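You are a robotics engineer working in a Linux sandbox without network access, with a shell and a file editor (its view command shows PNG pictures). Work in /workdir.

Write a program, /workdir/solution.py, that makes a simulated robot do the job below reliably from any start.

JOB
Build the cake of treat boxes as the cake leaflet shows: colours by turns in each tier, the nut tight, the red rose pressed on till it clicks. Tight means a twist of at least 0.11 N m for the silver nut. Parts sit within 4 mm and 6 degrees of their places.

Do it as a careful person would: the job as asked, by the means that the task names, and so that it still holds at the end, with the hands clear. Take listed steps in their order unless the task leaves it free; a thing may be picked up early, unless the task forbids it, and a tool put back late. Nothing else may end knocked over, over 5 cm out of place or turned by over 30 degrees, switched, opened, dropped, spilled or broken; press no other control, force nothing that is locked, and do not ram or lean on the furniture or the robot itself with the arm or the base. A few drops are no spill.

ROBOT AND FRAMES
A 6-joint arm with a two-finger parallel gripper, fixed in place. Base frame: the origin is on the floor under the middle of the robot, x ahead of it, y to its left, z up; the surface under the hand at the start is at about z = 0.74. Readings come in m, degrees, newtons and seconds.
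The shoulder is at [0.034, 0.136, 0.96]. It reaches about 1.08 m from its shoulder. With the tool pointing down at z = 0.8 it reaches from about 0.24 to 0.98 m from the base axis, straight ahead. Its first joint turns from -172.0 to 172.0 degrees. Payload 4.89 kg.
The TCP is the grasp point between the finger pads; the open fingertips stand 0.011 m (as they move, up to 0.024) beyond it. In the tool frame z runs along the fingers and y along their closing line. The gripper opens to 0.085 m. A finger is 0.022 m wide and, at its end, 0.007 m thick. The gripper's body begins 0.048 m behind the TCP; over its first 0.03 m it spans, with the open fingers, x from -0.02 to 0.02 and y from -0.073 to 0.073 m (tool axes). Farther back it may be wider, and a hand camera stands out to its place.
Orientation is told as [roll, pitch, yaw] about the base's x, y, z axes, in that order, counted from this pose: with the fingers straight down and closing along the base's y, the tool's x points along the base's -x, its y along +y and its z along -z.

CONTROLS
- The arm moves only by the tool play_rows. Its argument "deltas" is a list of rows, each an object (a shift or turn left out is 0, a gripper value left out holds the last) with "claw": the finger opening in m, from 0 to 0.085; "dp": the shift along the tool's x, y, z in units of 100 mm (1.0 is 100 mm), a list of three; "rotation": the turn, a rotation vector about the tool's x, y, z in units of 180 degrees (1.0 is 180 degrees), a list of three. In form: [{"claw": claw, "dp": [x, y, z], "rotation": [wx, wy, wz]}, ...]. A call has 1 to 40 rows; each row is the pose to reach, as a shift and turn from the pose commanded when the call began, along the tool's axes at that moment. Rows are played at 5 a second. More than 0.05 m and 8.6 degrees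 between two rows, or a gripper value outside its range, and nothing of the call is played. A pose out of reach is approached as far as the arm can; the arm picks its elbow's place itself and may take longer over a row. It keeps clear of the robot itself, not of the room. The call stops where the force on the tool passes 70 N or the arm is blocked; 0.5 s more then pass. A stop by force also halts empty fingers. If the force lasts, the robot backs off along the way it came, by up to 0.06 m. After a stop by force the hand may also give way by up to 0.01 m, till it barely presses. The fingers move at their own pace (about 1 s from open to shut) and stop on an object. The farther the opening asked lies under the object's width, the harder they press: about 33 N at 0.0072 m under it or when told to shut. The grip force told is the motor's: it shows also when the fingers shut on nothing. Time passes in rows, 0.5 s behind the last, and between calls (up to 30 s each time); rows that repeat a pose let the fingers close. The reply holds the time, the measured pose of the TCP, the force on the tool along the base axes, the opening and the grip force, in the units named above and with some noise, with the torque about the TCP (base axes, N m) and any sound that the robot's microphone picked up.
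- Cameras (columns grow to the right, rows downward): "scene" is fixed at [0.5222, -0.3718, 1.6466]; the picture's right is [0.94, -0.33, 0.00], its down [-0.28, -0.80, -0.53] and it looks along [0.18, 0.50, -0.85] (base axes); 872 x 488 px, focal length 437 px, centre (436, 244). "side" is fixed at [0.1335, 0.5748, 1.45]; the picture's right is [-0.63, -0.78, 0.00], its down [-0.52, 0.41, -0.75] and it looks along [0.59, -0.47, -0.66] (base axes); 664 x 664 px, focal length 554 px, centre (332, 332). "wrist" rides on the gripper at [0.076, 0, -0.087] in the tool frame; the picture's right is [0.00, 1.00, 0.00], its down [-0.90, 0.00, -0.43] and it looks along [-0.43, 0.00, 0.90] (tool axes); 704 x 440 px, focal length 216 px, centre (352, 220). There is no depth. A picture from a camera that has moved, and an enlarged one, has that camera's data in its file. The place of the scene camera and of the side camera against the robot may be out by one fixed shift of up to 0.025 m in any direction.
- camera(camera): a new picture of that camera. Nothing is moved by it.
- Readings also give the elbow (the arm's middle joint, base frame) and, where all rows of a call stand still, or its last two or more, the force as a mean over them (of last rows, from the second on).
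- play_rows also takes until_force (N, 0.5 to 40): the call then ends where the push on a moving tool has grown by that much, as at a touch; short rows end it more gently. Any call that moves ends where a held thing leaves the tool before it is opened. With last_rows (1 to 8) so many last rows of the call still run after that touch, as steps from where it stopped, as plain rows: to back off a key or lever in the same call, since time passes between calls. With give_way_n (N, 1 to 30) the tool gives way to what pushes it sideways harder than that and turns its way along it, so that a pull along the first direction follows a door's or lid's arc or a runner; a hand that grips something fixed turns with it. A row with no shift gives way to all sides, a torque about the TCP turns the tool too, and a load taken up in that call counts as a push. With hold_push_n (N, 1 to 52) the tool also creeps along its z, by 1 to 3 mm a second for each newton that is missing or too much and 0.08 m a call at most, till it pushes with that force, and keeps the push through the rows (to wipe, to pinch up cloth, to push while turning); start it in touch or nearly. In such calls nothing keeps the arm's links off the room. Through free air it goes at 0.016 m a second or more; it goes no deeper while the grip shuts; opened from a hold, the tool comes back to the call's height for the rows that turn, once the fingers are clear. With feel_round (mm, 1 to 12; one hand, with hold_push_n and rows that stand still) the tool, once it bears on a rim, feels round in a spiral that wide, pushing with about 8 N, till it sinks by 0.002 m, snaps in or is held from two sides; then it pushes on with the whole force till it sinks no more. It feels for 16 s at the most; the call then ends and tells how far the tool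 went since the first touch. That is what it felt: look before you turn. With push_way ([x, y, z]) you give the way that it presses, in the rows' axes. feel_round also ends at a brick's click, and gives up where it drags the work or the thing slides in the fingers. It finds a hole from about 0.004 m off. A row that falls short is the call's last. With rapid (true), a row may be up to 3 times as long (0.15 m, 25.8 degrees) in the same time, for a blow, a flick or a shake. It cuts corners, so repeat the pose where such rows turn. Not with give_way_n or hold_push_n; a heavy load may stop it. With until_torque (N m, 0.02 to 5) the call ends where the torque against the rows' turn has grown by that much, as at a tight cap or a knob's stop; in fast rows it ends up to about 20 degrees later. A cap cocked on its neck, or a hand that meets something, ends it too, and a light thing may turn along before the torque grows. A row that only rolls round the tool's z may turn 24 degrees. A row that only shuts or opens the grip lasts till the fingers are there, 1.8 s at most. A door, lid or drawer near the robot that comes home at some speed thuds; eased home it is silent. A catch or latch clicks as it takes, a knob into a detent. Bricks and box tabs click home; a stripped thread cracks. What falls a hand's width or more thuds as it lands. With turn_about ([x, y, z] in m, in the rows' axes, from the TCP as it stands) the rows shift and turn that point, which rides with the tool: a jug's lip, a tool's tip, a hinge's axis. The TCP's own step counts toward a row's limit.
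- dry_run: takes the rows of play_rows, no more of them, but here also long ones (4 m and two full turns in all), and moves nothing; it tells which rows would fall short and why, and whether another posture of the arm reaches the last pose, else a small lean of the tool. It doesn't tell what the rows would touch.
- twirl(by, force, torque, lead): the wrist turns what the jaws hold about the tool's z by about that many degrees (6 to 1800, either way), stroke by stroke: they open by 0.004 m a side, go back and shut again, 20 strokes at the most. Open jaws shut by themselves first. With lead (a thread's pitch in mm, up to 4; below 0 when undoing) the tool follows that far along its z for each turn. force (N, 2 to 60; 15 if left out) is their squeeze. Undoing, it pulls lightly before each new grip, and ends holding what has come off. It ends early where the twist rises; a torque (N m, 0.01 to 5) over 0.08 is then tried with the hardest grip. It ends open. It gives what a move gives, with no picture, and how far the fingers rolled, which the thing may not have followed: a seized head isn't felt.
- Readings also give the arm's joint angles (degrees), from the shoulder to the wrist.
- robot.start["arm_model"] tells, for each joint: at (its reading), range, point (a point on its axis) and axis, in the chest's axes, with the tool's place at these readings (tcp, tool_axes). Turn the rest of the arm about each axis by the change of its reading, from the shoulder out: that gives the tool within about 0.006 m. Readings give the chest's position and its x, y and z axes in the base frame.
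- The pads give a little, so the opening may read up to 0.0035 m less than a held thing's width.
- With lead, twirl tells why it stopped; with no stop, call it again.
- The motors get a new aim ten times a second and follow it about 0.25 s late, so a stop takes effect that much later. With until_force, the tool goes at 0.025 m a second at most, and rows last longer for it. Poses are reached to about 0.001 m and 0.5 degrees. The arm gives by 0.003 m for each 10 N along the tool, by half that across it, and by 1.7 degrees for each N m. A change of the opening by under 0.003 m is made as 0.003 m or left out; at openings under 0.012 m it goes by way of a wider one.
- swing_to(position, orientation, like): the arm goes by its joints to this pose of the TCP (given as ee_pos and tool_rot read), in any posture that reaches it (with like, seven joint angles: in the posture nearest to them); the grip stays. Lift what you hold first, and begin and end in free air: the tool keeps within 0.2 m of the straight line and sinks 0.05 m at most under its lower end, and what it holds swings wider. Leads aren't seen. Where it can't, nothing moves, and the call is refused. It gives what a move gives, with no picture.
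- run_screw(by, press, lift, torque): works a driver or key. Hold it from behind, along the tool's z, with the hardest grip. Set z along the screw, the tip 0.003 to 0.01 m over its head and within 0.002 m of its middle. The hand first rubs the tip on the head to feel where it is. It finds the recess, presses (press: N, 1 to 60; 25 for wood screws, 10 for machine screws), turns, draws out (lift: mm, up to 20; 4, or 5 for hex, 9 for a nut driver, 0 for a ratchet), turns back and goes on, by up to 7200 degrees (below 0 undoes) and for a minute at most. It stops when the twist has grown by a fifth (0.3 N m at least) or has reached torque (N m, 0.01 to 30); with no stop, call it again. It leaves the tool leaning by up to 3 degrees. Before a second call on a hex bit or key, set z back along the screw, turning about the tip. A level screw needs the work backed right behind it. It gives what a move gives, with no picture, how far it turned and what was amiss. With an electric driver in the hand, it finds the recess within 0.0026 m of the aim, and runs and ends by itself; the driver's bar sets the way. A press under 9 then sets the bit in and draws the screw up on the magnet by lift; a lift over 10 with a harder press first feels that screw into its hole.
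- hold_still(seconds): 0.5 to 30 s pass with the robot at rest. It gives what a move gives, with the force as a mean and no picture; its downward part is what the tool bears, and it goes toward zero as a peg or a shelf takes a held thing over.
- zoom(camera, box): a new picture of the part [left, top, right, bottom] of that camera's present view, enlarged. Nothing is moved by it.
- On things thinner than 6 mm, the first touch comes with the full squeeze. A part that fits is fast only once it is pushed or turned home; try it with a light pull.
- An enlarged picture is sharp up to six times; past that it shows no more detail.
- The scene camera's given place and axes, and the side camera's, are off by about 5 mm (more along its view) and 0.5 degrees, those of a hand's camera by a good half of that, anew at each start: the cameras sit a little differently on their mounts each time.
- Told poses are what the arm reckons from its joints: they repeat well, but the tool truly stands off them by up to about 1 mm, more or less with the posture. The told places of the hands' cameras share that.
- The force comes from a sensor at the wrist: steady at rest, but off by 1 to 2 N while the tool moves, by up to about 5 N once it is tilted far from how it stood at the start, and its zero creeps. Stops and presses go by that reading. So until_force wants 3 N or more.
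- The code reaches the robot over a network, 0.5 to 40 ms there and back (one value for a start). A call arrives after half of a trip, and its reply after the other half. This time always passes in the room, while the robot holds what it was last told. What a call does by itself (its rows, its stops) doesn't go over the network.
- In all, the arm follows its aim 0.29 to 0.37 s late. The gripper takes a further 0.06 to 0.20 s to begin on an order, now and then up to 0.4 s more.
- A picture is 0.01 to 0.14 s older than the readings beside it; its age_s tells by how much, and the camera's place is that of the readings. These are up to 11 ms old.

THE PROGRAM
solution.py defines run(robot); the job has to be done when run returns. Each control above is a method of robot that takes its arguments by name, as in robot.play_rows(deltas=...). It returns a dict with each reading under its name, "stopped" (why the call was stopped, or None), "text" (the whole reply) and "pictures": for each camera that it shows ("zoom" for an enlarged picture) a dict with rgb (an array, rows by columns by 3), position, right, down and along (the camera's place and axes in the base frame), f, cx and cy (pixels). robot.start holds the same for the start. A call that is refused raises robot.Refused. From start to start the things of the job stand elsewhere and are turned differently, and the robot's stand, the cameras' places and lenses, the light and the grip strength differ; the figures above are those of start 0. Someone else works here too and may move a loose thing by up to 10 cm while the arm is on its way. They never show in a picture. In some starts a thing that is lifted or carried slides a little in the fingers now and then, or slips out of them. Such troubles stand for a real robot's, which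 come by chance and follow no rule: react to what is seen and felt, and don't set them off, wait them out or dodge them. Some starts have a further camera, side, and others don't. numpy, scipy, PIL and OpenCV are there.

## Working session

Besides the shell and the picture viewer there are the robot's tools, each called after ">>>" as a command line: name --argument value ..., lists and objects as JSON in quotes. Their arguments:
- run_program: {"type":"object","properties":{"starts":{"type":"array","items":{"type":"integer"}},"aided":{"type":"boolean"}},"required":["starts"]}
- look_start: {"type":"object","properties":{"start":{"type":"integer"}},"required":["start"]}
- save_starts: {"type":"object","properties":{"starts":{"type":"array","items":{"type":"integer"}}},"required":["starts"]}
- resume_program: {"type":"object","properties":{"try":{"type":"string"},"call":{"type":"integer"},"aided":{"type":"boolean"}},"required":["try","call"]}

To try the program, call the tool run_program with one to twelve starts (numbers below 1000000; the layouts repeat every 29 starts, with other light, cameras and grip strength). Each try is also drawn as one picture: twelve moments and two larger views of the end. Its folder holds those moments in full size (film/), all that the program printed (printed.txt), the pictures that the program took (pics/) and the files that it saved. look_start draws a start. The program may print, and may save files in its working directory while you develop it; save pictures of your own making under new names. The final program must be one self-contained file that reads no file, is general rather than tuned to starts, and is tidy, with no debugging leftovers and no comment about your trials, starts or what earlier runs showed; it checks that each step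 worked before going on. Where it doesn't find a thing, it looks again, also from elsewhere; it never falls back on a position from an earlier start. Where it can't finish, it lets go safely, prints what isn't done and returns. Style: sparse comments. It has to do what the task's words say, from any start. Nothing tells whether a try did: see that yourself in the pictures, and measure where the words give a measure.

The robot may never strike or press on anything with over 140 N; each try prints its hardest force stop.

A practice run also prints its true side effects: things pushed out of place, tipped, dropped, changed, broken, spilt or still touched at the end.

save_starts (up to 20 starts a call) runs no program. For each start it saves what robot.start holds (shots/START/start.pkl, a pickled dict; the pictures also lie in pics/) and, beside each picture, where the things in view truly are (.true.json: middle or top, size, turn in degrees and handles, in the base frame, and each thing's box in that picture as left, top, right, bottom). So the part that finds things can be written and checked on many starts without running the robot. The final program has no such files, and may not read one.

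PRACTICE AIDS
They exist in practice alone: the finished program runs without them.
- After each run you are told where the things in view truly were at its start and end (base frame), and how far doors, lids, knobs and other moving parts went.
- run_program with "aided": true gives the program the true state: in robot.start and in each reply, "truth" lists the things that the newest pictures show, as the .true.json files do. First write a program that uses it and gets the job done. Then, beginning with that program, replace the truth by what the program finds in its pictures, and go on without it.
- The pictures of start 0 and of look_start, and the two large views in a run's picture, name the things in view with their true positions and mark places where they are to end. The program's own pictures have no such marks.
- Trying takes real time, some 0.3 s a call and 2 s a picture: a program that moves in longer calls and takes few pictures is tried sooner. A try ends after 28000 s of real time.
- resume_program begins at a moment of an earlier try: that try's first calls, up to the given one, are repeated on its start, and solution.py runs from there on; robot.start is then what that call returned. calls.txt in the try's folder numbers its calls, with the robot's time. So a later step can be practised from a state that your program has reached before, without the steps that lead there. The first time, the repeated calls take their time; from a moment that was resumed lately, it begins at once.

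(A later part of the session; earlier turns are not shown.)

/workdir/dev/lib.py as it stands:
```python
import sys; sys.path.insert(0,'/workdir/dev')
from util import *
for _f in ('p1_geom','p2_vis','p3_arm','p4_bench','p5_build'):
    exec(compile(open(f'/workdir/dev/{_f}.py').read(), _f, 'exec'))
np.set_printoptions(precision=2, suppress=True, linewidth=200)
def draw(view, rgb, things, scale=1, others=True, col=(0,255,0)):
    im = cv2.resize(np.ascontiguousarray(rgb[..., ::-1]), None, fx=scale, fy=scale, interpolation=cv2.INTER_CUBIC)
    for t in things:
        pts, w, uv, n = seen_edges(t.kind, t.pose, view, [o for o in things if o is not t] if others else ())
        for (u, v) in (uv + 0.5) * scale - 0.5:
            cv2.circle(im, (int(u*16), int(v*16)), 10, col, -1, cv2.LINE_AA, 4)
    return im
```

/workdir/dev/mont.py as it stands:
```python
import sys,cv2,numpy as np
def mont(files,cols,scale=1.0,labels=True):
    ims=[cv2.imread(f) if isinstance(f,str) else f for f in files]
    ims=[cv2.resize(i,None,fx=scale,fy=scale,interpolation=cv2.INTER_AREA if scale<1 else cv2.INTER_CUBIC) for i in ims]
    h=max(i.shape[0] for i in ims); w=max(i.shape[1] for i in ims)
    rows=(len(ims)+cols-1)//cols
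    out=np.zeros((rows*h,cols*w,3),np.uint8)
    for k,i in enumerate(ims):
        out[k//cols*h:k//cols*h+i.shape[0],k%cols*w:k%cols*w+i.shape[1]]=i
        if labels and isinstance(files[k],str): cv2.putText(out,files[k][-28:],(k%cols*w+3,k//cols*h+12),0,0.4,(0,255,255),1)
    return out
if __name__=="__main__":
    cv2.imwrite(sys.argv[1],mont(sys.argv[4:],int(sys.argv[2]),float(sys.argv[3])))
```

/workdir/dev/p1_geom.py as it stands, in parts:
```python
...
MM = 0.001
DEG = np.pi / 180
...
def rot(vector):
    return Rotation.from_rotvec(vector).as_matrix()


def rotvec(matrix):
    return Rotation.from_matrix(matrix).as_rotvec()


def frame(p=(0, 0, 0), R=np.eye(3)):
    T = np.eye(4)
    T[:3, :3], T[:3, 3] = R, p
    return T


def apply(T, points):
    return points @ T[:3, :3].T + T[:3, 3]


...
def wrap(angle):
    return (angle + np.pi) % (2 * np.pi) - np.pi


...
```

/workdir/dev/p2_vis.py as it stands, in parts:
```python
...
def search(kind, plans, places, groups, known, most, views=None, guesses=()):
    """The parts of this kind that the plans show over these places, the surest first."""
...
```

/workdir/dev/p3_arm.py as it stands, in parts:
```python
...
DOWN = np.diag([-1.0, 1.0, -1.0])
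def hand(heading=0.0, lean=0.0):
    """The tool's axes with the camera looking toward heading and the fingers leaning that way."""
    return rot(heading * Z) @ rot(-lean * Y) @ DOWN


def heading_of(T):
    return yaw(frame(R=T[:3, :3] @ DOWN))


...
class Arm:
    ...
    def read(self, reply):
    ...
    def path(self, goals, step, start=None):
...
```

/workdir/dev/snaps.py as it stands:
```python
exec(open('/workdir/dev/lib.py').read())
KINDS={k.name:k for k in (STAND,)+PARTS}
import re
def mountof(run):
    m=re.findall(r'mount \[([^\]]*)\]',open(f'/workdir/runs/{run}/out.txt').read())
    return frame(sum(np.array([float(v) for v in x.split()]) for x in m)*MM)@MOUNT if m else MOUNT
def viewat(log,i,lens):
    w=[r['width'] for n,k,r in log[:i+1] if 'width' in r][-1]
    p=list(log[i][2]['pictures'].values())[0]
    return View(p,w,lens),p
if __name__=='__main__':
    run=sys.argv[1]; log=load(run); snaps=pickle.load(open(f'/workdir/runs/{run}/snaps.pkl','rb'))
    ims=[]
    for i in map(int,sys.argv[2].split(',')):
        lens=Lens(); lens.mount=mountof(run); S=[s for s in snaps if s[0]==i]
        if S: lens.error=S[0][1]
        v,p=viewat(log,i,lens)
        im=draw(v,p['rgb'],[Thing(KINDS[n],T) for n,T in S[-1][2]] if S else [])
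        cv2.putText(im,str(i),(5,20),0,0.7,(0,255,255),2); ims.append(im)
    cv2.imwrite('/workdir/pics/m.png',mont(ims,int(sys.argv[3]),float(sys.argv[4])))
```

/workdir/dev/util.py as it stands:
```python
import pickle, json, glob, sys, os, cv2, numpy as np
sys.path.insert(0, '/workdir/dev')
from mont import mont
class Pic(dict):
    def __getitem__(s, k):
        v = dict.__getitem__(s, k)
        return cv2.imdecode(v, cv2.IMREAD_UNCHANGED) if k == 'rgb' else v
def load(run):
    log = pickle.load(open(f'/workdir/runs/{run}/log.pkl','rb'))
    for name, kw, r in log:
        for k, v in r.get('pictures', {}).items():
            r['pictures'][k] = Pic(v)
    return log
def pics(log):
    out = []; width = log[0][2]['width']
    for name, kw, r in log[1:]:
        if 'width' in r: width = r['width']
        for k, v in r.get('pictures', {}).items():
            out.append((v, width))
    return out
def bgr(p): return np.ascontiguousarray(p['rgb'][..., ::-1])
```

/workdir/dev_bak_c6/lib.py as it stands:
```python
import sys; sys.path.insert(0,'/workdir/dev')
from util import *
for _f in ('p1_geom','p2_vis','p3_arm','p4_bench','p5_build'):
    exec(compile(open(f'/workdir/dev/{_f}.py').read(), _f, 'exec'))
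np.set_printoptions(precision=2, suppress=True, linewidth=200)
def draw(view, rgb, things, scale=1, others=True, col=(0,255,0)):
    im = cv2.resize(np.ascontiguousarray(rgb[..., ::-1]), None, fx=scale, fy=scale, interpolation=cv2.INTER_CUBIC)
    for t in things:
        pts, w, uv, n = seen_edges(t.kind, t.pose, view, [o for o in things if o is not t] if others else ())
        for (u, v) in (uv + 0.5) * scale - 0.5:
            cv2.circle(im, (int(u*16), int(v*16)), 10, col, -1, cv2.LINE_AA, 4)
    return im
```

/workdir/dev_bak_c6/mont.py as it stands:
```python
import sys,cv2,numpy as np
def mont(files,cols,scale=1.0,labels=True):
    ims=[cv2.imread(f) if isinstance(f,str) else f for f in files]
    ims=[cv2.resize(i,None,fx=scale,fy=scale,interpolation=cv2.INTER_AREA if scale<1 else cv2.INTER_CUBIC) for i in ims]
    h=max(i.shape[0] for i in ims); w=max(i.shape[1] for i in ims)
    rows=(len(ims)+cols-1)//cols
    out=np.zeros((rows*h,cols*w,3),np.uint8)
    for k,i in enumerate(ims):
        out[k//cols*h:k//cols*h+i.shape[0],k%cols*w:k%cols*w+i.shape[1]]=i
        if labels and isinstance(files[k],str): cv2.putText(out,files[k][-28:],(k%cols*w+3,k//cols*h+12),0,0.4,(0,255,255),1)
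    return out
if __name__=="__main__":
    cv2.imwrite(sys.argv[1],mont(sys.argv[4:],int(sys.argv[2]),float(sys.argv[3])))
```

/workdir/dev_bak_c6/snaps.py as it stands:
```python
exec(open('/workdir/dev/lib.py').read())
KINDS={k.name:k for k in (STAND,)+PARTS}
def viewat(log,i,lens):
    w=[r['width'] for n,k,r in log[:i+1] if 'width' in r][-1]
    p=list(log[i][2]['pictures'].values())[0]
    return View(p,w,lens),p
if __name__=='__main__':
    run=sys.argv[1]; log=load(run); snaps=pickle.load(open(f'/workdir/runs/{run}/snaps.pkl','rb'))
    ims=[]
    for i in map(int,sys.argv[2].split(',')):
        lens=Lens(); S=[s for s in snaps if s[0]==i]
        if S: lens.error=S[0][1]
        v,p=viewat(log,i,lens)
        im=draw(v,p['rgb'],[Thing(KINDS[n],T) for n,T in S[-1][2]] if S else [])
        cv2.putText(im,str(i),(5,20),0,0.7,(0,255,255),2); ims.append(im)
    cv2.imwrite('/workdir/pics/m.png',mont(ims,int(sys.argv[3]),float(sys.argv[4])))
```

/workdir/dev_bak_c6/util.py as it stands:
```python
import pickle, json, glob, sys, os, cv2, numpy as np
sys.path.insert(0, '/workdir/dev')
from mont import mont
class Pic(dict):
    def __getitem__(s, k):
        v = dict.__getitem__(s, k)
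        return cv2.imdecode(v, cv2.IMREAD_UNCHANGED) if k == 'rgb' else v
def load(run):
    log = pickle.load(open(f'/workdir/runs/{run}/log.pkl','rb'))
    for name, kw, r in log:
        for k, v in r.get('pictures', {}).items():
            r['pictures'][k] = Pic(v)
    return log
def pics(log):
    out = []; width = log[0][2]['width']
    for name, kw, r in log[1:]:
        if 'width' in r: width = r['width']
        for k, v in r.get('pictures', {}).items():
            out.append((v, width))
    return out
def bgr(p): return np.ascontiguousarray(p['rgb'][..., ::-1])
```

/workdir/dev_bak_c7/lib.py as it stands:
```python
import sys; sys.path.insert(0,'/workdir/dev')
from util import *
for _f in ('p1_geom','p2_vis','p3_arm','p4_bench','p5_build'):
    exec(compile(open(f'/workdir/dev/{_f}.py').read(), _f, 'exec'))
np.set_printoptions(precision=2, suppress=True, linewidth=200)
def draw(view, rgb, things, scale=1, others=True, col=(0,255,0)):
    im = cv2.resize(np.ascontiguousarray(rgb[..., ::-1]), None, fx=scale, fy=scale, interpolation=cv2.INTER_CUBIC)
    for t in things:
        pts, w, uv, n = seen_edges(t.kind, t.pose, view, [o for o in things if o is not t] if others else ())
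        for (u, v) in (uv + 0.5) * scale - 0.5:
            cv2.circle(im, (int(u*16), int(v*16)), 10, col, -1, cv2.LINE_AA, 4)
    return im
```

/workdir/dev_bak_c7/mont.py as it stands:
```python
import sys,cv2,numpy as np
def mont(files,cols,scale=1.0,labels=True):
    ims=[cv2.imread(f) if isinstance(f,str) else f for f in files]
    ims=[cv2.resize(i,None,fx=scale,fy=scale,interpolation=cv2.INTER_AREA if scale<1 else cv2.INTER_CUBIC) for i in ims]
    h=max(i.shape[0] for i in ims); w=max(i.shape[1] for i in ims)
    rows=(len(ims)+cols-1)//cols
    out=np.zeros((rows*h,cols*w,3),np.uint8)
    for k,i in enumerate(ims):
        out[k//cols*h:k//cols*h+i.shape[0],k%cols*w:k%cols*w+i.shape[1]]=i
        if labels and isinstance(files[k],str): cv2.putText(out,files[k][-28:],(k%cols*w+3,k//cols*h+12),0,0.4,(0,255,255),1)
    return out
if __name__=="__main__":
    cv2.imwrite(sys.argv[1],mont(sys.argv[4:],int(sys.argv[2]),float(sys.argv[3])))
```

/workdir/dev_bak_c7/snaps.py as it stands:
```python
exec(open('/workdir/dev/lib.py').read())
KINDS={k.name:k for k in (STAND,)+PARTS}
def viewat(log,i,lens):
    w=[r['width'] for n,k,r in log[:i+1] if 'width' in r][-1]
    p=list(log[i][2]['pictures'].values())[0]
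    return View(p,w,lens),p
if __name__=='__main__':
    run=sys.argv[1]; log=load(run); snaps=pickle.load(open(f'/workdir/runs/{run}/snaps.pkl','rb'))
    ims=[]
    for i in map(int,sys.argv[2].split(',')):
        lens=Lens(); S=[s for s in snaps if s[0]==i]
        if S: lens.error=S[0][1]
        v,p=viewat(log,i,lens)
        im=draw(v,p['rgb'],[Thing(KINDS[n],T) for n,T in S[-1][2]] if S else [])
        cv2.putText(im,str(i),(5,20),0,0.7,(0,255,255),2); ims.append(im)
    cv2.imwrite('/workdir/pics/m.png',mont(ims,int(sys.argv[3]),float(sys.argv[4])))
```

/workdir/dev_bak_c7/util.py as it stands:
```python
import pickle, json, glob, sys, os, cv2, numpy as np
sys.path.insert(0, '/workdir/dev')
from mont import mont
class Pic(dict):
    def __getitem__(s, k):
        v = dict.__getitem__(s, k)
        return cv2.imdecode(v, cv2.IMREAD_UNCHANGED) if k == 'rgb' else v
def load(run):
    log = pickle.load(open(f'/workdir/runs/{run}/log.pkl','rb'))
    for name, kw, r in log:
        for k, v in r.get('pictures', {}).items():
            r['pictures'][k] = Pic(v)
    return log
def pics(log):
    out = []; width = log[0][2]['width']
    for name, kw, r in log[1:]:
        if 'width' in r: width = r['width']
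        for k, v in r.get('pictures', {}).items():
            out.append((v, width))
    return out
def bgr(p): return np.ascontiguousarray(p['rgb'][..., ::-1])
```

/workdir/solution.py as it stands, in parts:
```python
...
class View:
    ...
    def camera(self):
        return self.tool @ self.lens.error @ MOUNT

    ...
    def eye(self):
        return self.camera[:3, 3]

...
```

```bash
cd /workdir && export OMP_NUM_THREADS=1 OPENBLAS_NUM_THREADS=1 && cat > dev/t_path2.py <<'EOF'
exec(open('/workdir/dev/snaps.py').read().split("if __name__")[0])
def told(r): return frame(r['ee_pos'],Rotation.from_euler('xyz',r['tool_rot'],degrees=True).as_matrix()@DOWN)
seqs=pickle.load(open('/workdir/dev/seqs.pkl','rb')); last=None; rows=[]
for s in seqs:
    kind=KINDS[s['kind']]
    if not kind.orbit or len(s['items'])<2 or not s['downs']: continue
    run=s['run']
    if run!=last:
        log=load(run); txt=open(f'/workdir/runs/{run}/out.txt').read(); last=run
        st=np.array([float(v) for v in re.search(r'survey \[([^\]]*)\]',txt).group(1).split()])*MM
    H0,H1=s['items'][0][1],s['items'][1][1]; Ts=[]
    for j in range(s['items'][0][0]+1,s['items'][1][0]):
        prev=told([r for n,k,r in log[:j] if 'ee_pos' in r][-1])
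        Ts+=[prev@frame(np.array(d['dp'])/10,rot(np.array(d['rotation'])*np.pi)) for d in log[j][1]['deltas']]
    rows.append(dict(run=run,i=s['items'][1][0],kind=kind.name,H0=H0,H1=H1,Ts=np.array(Ts),st=st))
pickle.dump(rows,open('/workdir/dev/paths.pkl','wb'))
EOF
python3 dev/t_path2.py; cat > dev/t_path3.py <<'EOF'
exec(open('/workdir/dev/snaps.py').read().split("if __name__")[0])
rows=pickle.load(open('/workdir/dev/paths.pkl','rb')); out=[]
for r in rows:
    kind=KINDS[r['kind']]; Ts=r['Ts']; H=r['H0']
    t=np.arange(len(Ts))*0.2; q=np.c_[Ts[:,:3,3],np.unwrap([heading_of(T) for T in Ts])]
    tt=np.arange(0,t[-1]+0.5,0.02); Q=np.array([np.interp(tt,t,c) for c in q.T]).T
    x=Q[0].copy(); F=[]
    for v in Q: x=x+(v-x)*0.02/0.3; F.append(x)
    gap=min(norm((apply(frame(f[:3],hand(f[3]))@H,kind.surface)-r['st'])[:,:2],axis=1).min() for f in F[::3])/MM-3
    d=rotvec(r['H1'][:3,:3]@H[:3,:3].T)/DEG
    ang=np.unwrap(np.arctan2(*(q[:,:2]-r['st'][:2]).T[::-1]))
    out.append((gap,r['run'],r['i'],r['kind'][:5],round(ang[-1]/DEG%360),round((ang[-1]-ang[0])/DEG),round((ang[-1]-ang[-7])/DEG),round(wrap(heading_of(inv(H))-np.pi)/DEG),d.round(1)))
for o in sorted(out,key=lambda o:o[0])[:14]: print(*o)
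print()
for o in out:
    if o[3]=='large' and o[6]<-35: print(*o)
EOF
python3 dev/t_path3.py
```

```text
7.422538142964562 022_start70 105 large 180 -312 -63 60 [-0. -0.  0.]
7.476125111032651 022_start88 105 large 179 -313 -63 60 [-0. -0.  0.]
7.508738749078889 029_start77 122 large 225 102 76 60 [ 0. -0. -0.]
7.569102081251531 042_start144 105 large 180 -313 -63 60 [-1.7  8.9  3.5]
7.832923763254529 036_start26 105 large 179 -313 -63 60 [-1.6  8.1  3.9]
7.901778885545994 041_start143 106 large 179 -313 -63 60 [-0.  0. -0.]
7.988033798602359 022_start70 128 large 226 105 76 60 [-0.  -0.1  0. ]
8.045347657457434 042_start141 109 large 180 -313 -62 60 [-0.3  1.7 -1.6]
8.095519724969128 022_start72 106 large 180 -313 -62 60 [-0. -0.  0.]
8.143406497696168 041_start185 121 large 225 101 74 60 [-0. -0.  0.]
8.236236916694402 042_start192 71 large 90 -340 -65 60 [ 0. -0.  0.]
8.248438150306486 029_start76 71 large 90 -340 -64 60 [-0. -0. -0.]
8.267885586217503 041_start124 105 large 179 -313 -63 60 [ 0.1  2.3 -5.4]
8.364878995986702 042_start178 71 large 89 -340 -65 60 [-0.1 -0.1  0. ]

10.236123575167037 022_start68 54 large 45 -48 -42 0 [ 0. -0.  0.]
8.812937280409487 022_start68 72 large 91 -339 -64 60 [-0. -0.  0.]
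10.46407476108524 022_start69 129 large 225 -214 -46 60 [-0.1  1.7 -2.5]
8.773536790545577 022_start70 71 large 90 -340 -65 60 [-0. -0.  0.]
7.422538142964562 022_start70 105 large 180 -312 -63 60 [-0. -0.  0.]
12.160317016644754 022_start70 180 large 360 -71 -52 21 [ 0.  0. -0.]
8.51883610988876 022_start71 87 large 90 -340 -65 60 [-0.1  0.3  8. ]
10.637559542463558 022_start71 121 large 180 -320 -51 -20 [ 0.2 -0.1  0.1]
8.591560050839442 022_start72 71 large 91 -339 -64 60 [-0.1 -0.  -0. ]
8.095519724969128 022_start72 106 large 180 -313 -62 60 [-0. -0.  0.]
9.550858055404792 022_start73 71 large 90 -340 -64 60 [-0.1 -0.   0. ]
9.091437615506678 022_start88 71 large 90 -340 -64 60 [-0.1 -0.  -0. ]
7.476125111032651 022_start88 105 large 179 -313 -63 60 [-0. -0.  0.]
8.644150645010942 022_start89 71 large 90 -340 -64 60 [-0.  0. -0.]
10.27028639211578 029_start68 54 large 45 -47 -42 0 [ 0. -0.  0.]
8.795976362153976 029_start68 76 large 91 -356 -67 60 [-0.  0.  0.]
8.724232778987004 029_start71 87 large 90 -340 -64 60 [-0.  -0.1 -0. ]
10.292976949402815 029_start71 121 large 180 -320 -51 1 [ 0.1 -0.1  0.1]
11.389589639291351 029_start74 105 large 180 -320 -46 -20 [0.2 2.6 1.6]
10.706761341036156 029_start74 157 large 315 -149 -41 60 [-0. -0.  0.]
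10.330372651825591 029_start74 175 large 1 -71 -53 -40 [-0.  -0.  -0.1]
10.552171790076988 029_start75 104 large 180 -318 -47 60 [0.  0.1 0. ]
10.940794758132842 029_start75 172 large 1 -73 -54 -40 [ 0.2 -0.1 -0.1]
8.248438150306486 029_start76 71 large 90 -340 -64 60 [-0. -0. -0.]
11.613131673993957 029_start76 123 large 225 -254 -40 60 [ 0.  -0.1  0. ]
9.05340918996338 029_start77 71 large 89 -340 -64 60 [-0.  0.  0.]
10.593915041744687 029_start77 105 large 180 -312 -45 -20 [-0. -0. -0.]
8.850343352765947 029_start87 71 large 90 -339 -64 60 [-0.  -0.1 -0. ]
10.642812425821507 029_start87 105 large 180 -312 -46 60 [ 0.  -0.1  0. ]
8.630222880053333 029_start90 71 large 91 -339 -64 60 [-0.  0. -0.]
10.433118124143423 036_start20 89 large 135 -302 -46 60 [-0.1  1.5 -2.7]
8.697930880885906 036_start26 71 large 90 -340 -65 60 [-0. -0. -0.]
10.131510817456807 036_start26 88 large 135 -302 -47 60 [-0. -0.  0.]
7.832923763254529 036_start26 105 large 179 -313 -63 60 [-1.6  8.1  3.9]
11.434117603473444 036_start49 93 large 135 -302 -46 60 [-0. -0.  0.]
8.97905858734866 036_start49 114 large 180 -289 -58 60 [-0.  0.  0.]
11.393164107535805 041_start124 71 large 90 -331 -42 60 [-0.1 -0.   0. ]
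11.14884232856173 041_start124 88 large 134 -302 -46 60 [-0.1 -0.2  0. ]
8.267885586217503 041_start124 105 large 179 -313 -63 60 [ 0.1  2.3 -5.4]
10.917350488008259 041_start124 128 large 225 -233 -56 60 [-0.  -0.1  0. ]
10.905948761574455 041_start124 180 large 360 -69 -51 40 [-0.7  2.4  2. ]
11.199102881863443 041_start143 54 large 46 -49 -36 0 [ 0.  -0.1 -0. ]
9.254448652987316 041_start143 72 large 90 -340 -64 60 [-0. -0.  0.]
7.901778885545994 041_start143 106 large 179 -313 -63 60 [-0.  0. -0.]
8.460494222863622 041_start152 71 large 88 -341 -65 60 [-0. -0.  0.]
9.943088191518463 041_start152 123 large 226 -256 -39 60 [-0. -0.  0.]
9.158890165808772 041_start163 71 large 91 -339 -64 60 [-0.1  0.  -0. ]
10.55781947638921 041_start163 88 large 135 -302 -46 60 [-0.1 -0.1  0. ]
11.430707420302811 041_start163 123 large 225 -255 -40 60 [-0.  -0.1  0. ]
9.608564101422834 041_start190 71 large 90 -329 -54 60 [-0.  -0.   0.1]
11.034887362975216 041_start190 105 large 180 -320 -46 -20 [ 0.  -0.   0.1]
10.565961280464839 041_start190 122 large 225 -212 -36 60 [-0.1 -0.   0. ]
10.591763532388713 041_start190 157 large 315 -149 -41 60 [-0.1 -0.1  0. ]
10.749338103208405 041_start190 175 large 1 -71 -53 -40 [ 0.8 -0.5  0.1]
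10.312867474519344 041_start191 110 large 180 -318 -48 60 [ 0. -0. -0.]
11.26991020028621 041_start191 178 large 1 -72 -54 -39 [ 0.5 -0.3  0.1]
9.473415236733269 041_start193 71 large 90 -340 -64 60 [-0.1  0.   0. ]
10.873338803909151 041_start193 88 large 135 -302 -46 60 [-0.2  2.  -3.5]
10.77563750906114 041_start193 105 large 179 -312 -45 -20 [ 0.2 -0.1  0.1]
10.393875505730138 041_start193 122 large 224 -258 -37 60 [ 0.  -0.1  0. ]
8.96125521369035 042_start120 71 large 91 -339 -64 60 [-0.  -0.1 -0. ]
11.554061500471732 042_start120 88 large 136 -302 -46 60 [-0.  -0.1 -0. ]
11.266796471268927 042_start120 122 large 224 -258 -39 60 [-0.  -0.1  0.1]
10.241903396811702 042_start120 174 large 0 -74 -49 20 [-0. -0. -0.]
8.936245726656754 042_start123 75 large 90 -340 -64 60 [-0.  -0.1 -0. ]
10.578753620190696 042_start123 131 large 225 -257 -39 60 [-0. -0.  0.]
8.665066166522926 042_start135 71 large 89 -341 -65 60 [-0.1  0.  -0. ]
10.318614413015917 042_start135 88 large 135 -302 -47 60 [-0.  -0.1  0. ]
10.19743701763767 042_start135 105 large 181 -311 -45 -20 [ 0.2 -0.1  0.1]
10.02355993370526 042_start135 122 large 226 -257 -37 60 [-0. -0.  0.]
10.447480672576198 042_start137 72 large 90 -325 -38 60 [-0.  -0.1 -0. ]
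10.439311684878623 042_start137 106 large 181 -312 -46 60 [ 0.  -0.1  0. ]
11.212636157438153 042_start137 123 large 225 -254 -42 -20 [ 0.1 -0.1  0.2]
8.835561927307612 042_start141 71 large 90 -340 -64 60 [-0. -0. -0.]
8.045347657457434 042_start141 109 large 180 -313 -62 60 [-0.3  1.7 -1.6]
11.09266490831685 042_start141 130 large 225 -218 -47 60 [-0.2  2.2 -2.1]
9.555216215286965 042_start141 197 large 0 -86 -52 20 [ 0.   1.1 -2. ]
9.996752409310236 042_start144 71 large 89 -340 -46 60 [-0. -0. -0.]
9.56790175344698 042_start144 88 large 135 -301 -47 60 [-0. -0. -0.]
7.569102081251531 042_start144 105 large 180 -313 -63 60 [-1.7  8.9  3.5]
10.268006070812445 042_start144 122 large 225 -263 -44 60 [-0.  0.  0.]
14.49865685398041 042_start177 71 large 92 -338 -45 63 [-0.1  0.1 -0. ]
10.55186624791855 042_start177 106 large 180 -313 -47 60 [ 0. -0.  0.]
8.364878995986702 042_start178 71 large 89 -340 -65 60 [-0.1 -0.1  0. ]
10.432002877930094 042_start178 88 large 135 -302 -47 60 [-0.3  2.  -1.6]
10.642346436831522 042_start178 122 large 226 -257 -38 60 [-0. -0.  0.]
8.236236916694402 042_start192 71 large 90 -340 -65 60 [ 0. -0.  0.]
10.42602359247398 042_start192 88 large 136 -301 -46 60 [-0. -0.  0.]
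11.378412541962113 042_start192 125 large 226 -253 -40 60 [ 0.  0. -0.]
```

```bash
cd /workdir && cat > dev/t_mk144.py <<'EOF'
exec(open('/workdir/dev/lib.py').read())
log=load('042_start144'); rows=log[104][1]['deltas']; box=log[105][1]['box']
new=rows[:21]+[rows[20]]*2
for a,b in zip(rows[20:23],rows[21:24]):
    for t in (1/3,2/3,1):
        new.append({k:((1-t)*np.array(a[k])+t*np.array(b[k])).tolist() for k in ('dp','rotation')})
new+=rows[-2:]
open('/workdir/solution.py','w').write(f'''import cv2
def run(robot):
    r=robot.play_rows(deltas={new!r})
    print(r["text"])
    p=robot.zoom(camera="wrist",box={box!r})["pictures"]["zoom"]
    cv2.imwrite("slow.png",p["rgb"][...,::-1])
''')
print(len(new))
EOF
python3 dev/t_mk144.py; sed -n 100,107p runs/042_start144/calls.txt
```

```text
34
100 206.2 s play_rows
101 208.2 s play_rows
102 210.2 s play_rows
103 210.3 s zoom
104 216.4 s play_rows
105 216.5 s zoom
106 217.8 s play_rows
107 220.8 s play_rows
```

>>> resume_program --try "042_start144" --call 103

```text
start 144: the program ran to its end; ended at 218 s after 2 calls; force stops 0; side effects: tc large2 is still touched; picture: runs/043_start144/film.png
truly, at the start (base frame, m): cake column middle [0.538, 0.041, 0.771], turned -172.0 degrees; small cake plate middle [0.815, -0.277, 0.775], turned -97.0 degrees; large blue wedge box middle [0.828, 0.143, 0.777], turned -173.0 degrees; large pink wedge box middle [0.724, 0.141, 0.777], turned 171.0 degrees; large blue wedge box middle [0.62, 0.142, 0.777], turned -177.0 degrees; large pink wedge box middle [0.828, 0.233, 0.777], turned 176.0 degrees; large blue wedge box middle [0.724, 0.235, 0.777], turned -170.0 degrees; large pink wedge box middle [0.57, 0.241, 0.777], turned -136.0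 degrees; large blue wedge box middle [0.842, 0.343, 0.777], turned -179.0 degrees; large pink wedge box middle [0.748, 0.323, 0.777], turned 12.0 degrees; small green wedge box middle [0.69, -0.185, 0.772], turned -173.0 degrees; small cream wedge box middle [0.697, -0.285, 0.772], turned 167.0 degrees; small green wedge box middle [0.69, -0.361, 0.772], turned -177.0 degrees; small cream wedge box middle [0.524, -0.166, 0.769], turned -119.0 degrees; small green wedge box middle [0.549, -0.281, 0.772], turned 97.0 degrees; small cream wedge box middle [0.6, -0.386, 0.772], turned -160.0 degrees
truly, at the end (base frame, m): cake column middle [0.747, -0.02, 0.797], turned -172.0 degrees; small cake plate middle [0.815, -0.277, 0.775], turned -97.0 degrees; large blue wedge box middle [0.746, 0.026, 0.803], turned 90.0 degrees; large pink wedge box middle [0.78, 0.013, 0.803], turned 45.0 degrees; large blue wedge box middle [0.695, -0.023, 0.867], turned 176.0 degrees; large pink wedge box middle [0.714, 0.012, 0.803], turned 135.0 degrees; large blue wedge box middle [0.724, 0.235, 0.777], turned -170.0 degrees; large pink wedge box middle [0.57, 0.241, 0.777], turned -136.0 degrees; large blue wedge box middle [0.842, 0.343, 0.777], turned -179.0 degrees; large pink wedge box middle [0.748, 0.323, 0.777], turned 12.0 degrees; small green wedge box middle [0.69, -0.185, 0.772], turned -173.0 degrees; small cream wedge box middle [0.697, -0.285, 0.772], turned 167.0 degrees; small green wedge box middle [0.69, -0.361, 0.772], turned -177.0 degrees; small cream wedge box middle [0.524, -0.166, 0.769], turned -119.0 degrees; small green wedge box middle [0.549, -0.281, 0.772], turned 97.0 degrees; small cream wedge box middle [0.6, -0.386, 0.772], turned -160.0 degrees
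clock: 217.7
ee_pos: [0.675, -0.0182, 0.9104]
tool_rot: [-0.2, 0.2, 60.1]
contact_force: [0.0, 0.4, -0.5]
mean force: [-0.09, 0.31, -0.52]
moment: [-0.03, -0.02, 0.0]
width: 0.0177
gripper_force: 26.7
joint angles: [-14.2, 22.6, 0.0, 98.2, 120.9, 90.3, -74.3]
elbow: [0.2199, -0.0331, 1.352]
joints allow a turn about the tool's z of: [250.0, -100.0]
chest position: [0.0, 0.0001, 0.96]
chest axes: [[1.0, 0.0, 0.0], [0.0, 1.0, 0.0], [0.0, 0.0, 1.0]]
```

```bash
cd /workdir && python3 - <<'EOF'
import sys; sys.path.insert(0,'dev')
from util import *
log=load('042_start144')
ims=[bgr(list(log[i][2]['pictures'].values())[0]) for i in (103,105)]+[cv2.imread('runs/043_start144/slow.png')]
cv2.imwrite('pics/m.png',mont(ims,3,0.7))
EOF
```

```text
(no output)
```

View /workdir/pics/m.png

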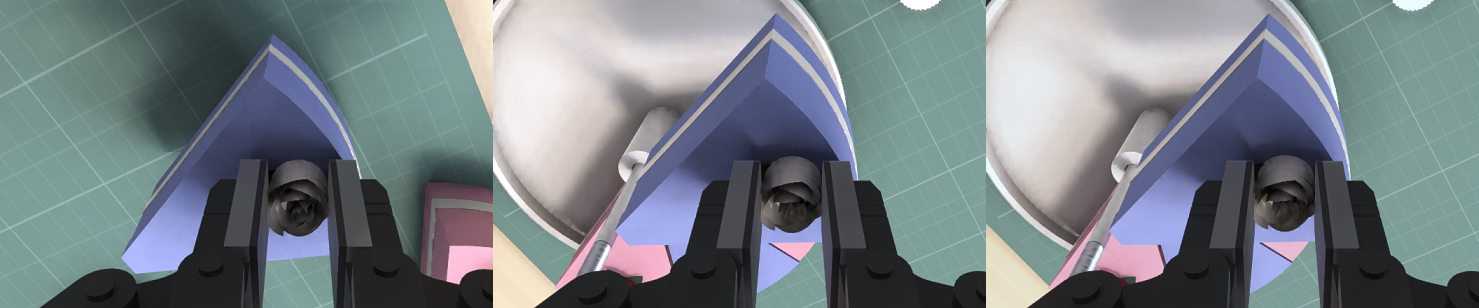

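```bash
cd /workdir && grep -h leaflet runs/042_start144/out.txt runs/036_start26/out.txt runs/041_start193/out.txt runs/022_start70/out.txt runs/041_start143/out.txt runs/042_start141/out.txt runs/041_start124/out.txt; cat > dev/t_mk144.py <<'EOF'
exec(open('/workdir/dev/lib.py').read())
log=load('042_start144'); rows=log[104][1]['deltas']; box=log[105][1]['box']
Ts=[frame(np.array(d['dp'])/10,rot(np.array(d['rotation'])*np.pi)) for d in rows]
calls=[]; prev=np.eye(4); k0=0
for k in (4,7,9,12,14,16,19,21):
    calls.append([{'dp':(r[:3,3]*10).tolist(),'rotation':(rotvec(r[:3,:3])/np.pi).tolist()} for r in inv(prev)@np.array(Ts[k0:k])])
    prev=Ts[k-1]; k0=k
open('/workdir/solution.py','w').write(f'''import cv2
def run(robot):
    for k,rows in enumerate({calls!r}):
        r=robot.play_rows(deltas=rows)
        print(r["ee_pos"],r["contact_force"],r.get("heard"))
        p=robot.camera(camera="wrist")["pictures"]["wrist"]
        cv2.imwrite("w%d.png"%k,p["rgb"][...,::-1])
        p=robot.camera(camera="scene")["pictures"]["scene"]
        cv2.imwrite("s%d.png"%k,p["rgb"][...,::-1])
''')
EOF
python3 dev/t_mk144.py
```

```text
[22 35s] leaflet 1.00 [96.  0.  0.] 4.0
[22 34s] leaflet 1.00 [94.  0.  0.] 4.0
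[22 34s] leaflet 1.00 [92.  0.  0.] 7.0
[22 34s] leaflet 1.00 [94.  0.  0.] 18.0
[22 34s] leaflet 0.86 [86.  0.  0.] 0.0
[22 34s] leaflet 1.00 [88.  0.  0.] -13.000000000000002
```

>>> resume_program --try "042_start144" --call 103

```text
start 144: the program ran to its end; ended at 221 s after 24 calls; force stops 0; side effects: tc large2 is still touched; picture: runs/044_start144/film.png
truly, at the start (base frame, m): cake column middle [0.538, 0.041, 0.771], turned -172.0 degrees; small cake plate middle [0.815, -0.277, 0.775], turned -97.0 degrees; large blue wedge box middle [0.828, 0.143, 0.777], turned -173.0 degrees; large pink wedge box middle [0.724, 0.141, 0.777], turned 171.0 degrees; large blue wedge box middle [0.62, 0.142, 0.777], turned -177.0 degrees; large pink wedge box middle [0.828, 0.233, 0.777], turned 176.0 degrees; large blue wedge box middle [0.724, 0.235, 0.777], turned -170.0 degrees; large pink wedge box middle [0.57, 0.241, 0.777], turned -136.0 degrees; large blue wedge box middle [0.842, 0.343, 0.777], turned -179.0 degrees; large pink wedge box middle [0.748, 0.323, 0.777], turned 12.0 degrees; small green wedge box middle [0.69, -0.185, 0.772], turned -173.0 degrees; small cream wedge box middle [0.697, -0.285, 0.772], turned 167.0 degrees; small green wedge box middle [0.69, -0.361, 0.772], turned -177.0 degrees; small cream wedge box middle [0.524, -0.166, 0.769], turned -119.0 degrees; small green wedge box middle [0.549, -0.281, 0.772], turned 97.0 degrees; small cream wedge box middle [0.6, -0.386, 0.772], turned -160.0 degrees
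truly, at the end (base frame, m): cake column middle [0.747, -0.02, 0.797], turned -172.0 degrees; small cake plate middle [0.815, -0.277, 0.775], turned -97.0 degrees; large blue wedge box middle [0.746, 0.026, 0.803], turned 90.0 degrees; large pink wedge box middle [0.78, 0.013, 0.803], turned 45.0 degrees; large blue wedge box middle [0.72, -0.112, 0.862], turned 176.0 degrees; large pink wedge box middle [0.714, 0.012, 0.803], turned 135.0 degrees; large blue wedge box middle [0.724, 0.235, 0.777], turned -170.0 degrees; large pink wedge box middle [0.57, 0.241, 0.777], turned -136.0 degrees; large blue wedge box middle [0.842, 0.343, 0.777], turned -179.0 degrees; large pink wedge box middle [0.748, 0.323, 0.777], turned 12.0 degrees; small green wedge box middle [0.69, -0.185, 0.772], turned -173.0 degrees; small cream wedge box middle [0.697, -0.285, 0.772], turned 167.0 degrees; small green wedge box middle [0.69, -0.361, 0.772], turned -177.0 degrees; small cream wedge box middle [0.524, -0.166, 0.769], turned -119.0 degrees; small green wedge box middle [0.549, -0.281, 0.772], turned 97.0 degrees; small cream wedge box middle [0.6, -0.386, 0.772], turned -160.0 degrees
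[0.6326, 0.144, 0.887] [0.1, 0.1, -0.1] None
[0.7377, 0.1493, 0.8903] [-0.4, 0.3, -0.4] None
[0.8077, 0.1526, 0.8925] [-0.4, 0.3, 0.1] None
[0.8579, 0.0617, 0.8954] [-0.3, 0.9, -0.2] None
[0.8907, 0.0013, 0.8967] [-0.1, 0.3, -0.9] None
[0.8516, -0.054, 0.8998] [-0.3, -0.2, -0.3] None
[0.7748, -0.1086, 0.9038] [0.2, 0.3, -0.6] None
[0.7007, -0.1073, 0.9069] [-0.1, 0.3, 0.1] None
```

```bash
cd /workdir && ls dev && wc -l dev/p*.py && ls runs/044_start144 && cat dev/mk.sh && cat dev/final.py
```

```text
base0.py
dev_029.py
dims.py
dims2.py
dims3.py
exp.py
extract.py
final.py
final_v1.py
fliptest.py
hook.py
lastcake.py
lib.py
mk.sh
mont.py
mounts.pkl
multi.py
off.py
p1_geom.py
p2_vis.py
p3_arm.py
p47.pkl
p4_bench.py
p4_old.py
p5_build.py
p5_old.py
p5_v14.py
paths.pkl
raw.py
replay.py
res_nut.py
seqs.pkl
showlog.py
snaps.py
sol_017.py
sol_022.py
stress.py
stress2.py
sum.py
t_137.py
t_137b.py
t_137c.py
t_137d.py
t_137e.py
t_137f.py
t_47.py
t_c26.py
t_check.py
t_collar.py
t_collar2.py
t_crop.py
t_exp.py
t_find.py
t_follow.py
t_g20.py
t_grasps.py
t_hand.py
t_hand2.py
t_hit.py
t_insp.py
t_insp2.py
t_insp3.py
t_leaf.py
t_leaf2.py
t_leaf3.py
t_light.py
t_mat.py
t_mk144.py
t_mom.py
t_mount.py
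t_nut3.py
t_nutlog.py
t_odd.py
t_odd1.py
t_odd2.py
t_out.py
t_ov.py
t_ov2.py
t_path.py
t_path2.py
t_path3.py
t_reg.py
t_replay.py
t_rim.py
t_rim2.py
t_rim3.py
t_stock.py
t_stock2.py
t_surv.py
t_survey.py
t_tw.py
t_wr.py
tri.py
util.py
x0.pkl
   266 dev/p1_geom.py
   365 dev/p2_vis.py
   149 dev/p3_arm.py
   172 dev/p4_bench.py
    79 dev/p4_old.py
   631 dev/p5_build.py
   312 dev/p5_old.py
   507 dev/p5_v14.py
  2481 total
calls.txt
film
film.png
pics
printed.txt
s0.png
s1.png
s2.png
s3.png
s4.png
s5.png
s6.png
s7.png
solution.py
w0.png
w1.png
w2.png
w3.png
w4.png
w5.png
w6.png
w7.png
cd /workdir && cat dev/p1_geom.py dev/p2_vis.py dev/p3_arm.py dev/p4_bench.py dev/p5_build.py $1 dev/hook.py > solution.py && python3 -c "import solution"
import re,sys
src=''.join(open(f'/workdir/dev/{p}.py').read() for p in ('p1_geom','p2_vis','p3_arm','p4_bench','p5_build'))
out=''.join(l for l in src.splitlines(True) if not re.match(r'\s*(note|snap)\(',l))
compile(out,'solution','exec')
open(sys.argv[1] if len(sys.argv)>1 else '/workdir/solution.py','w').write(out)
```

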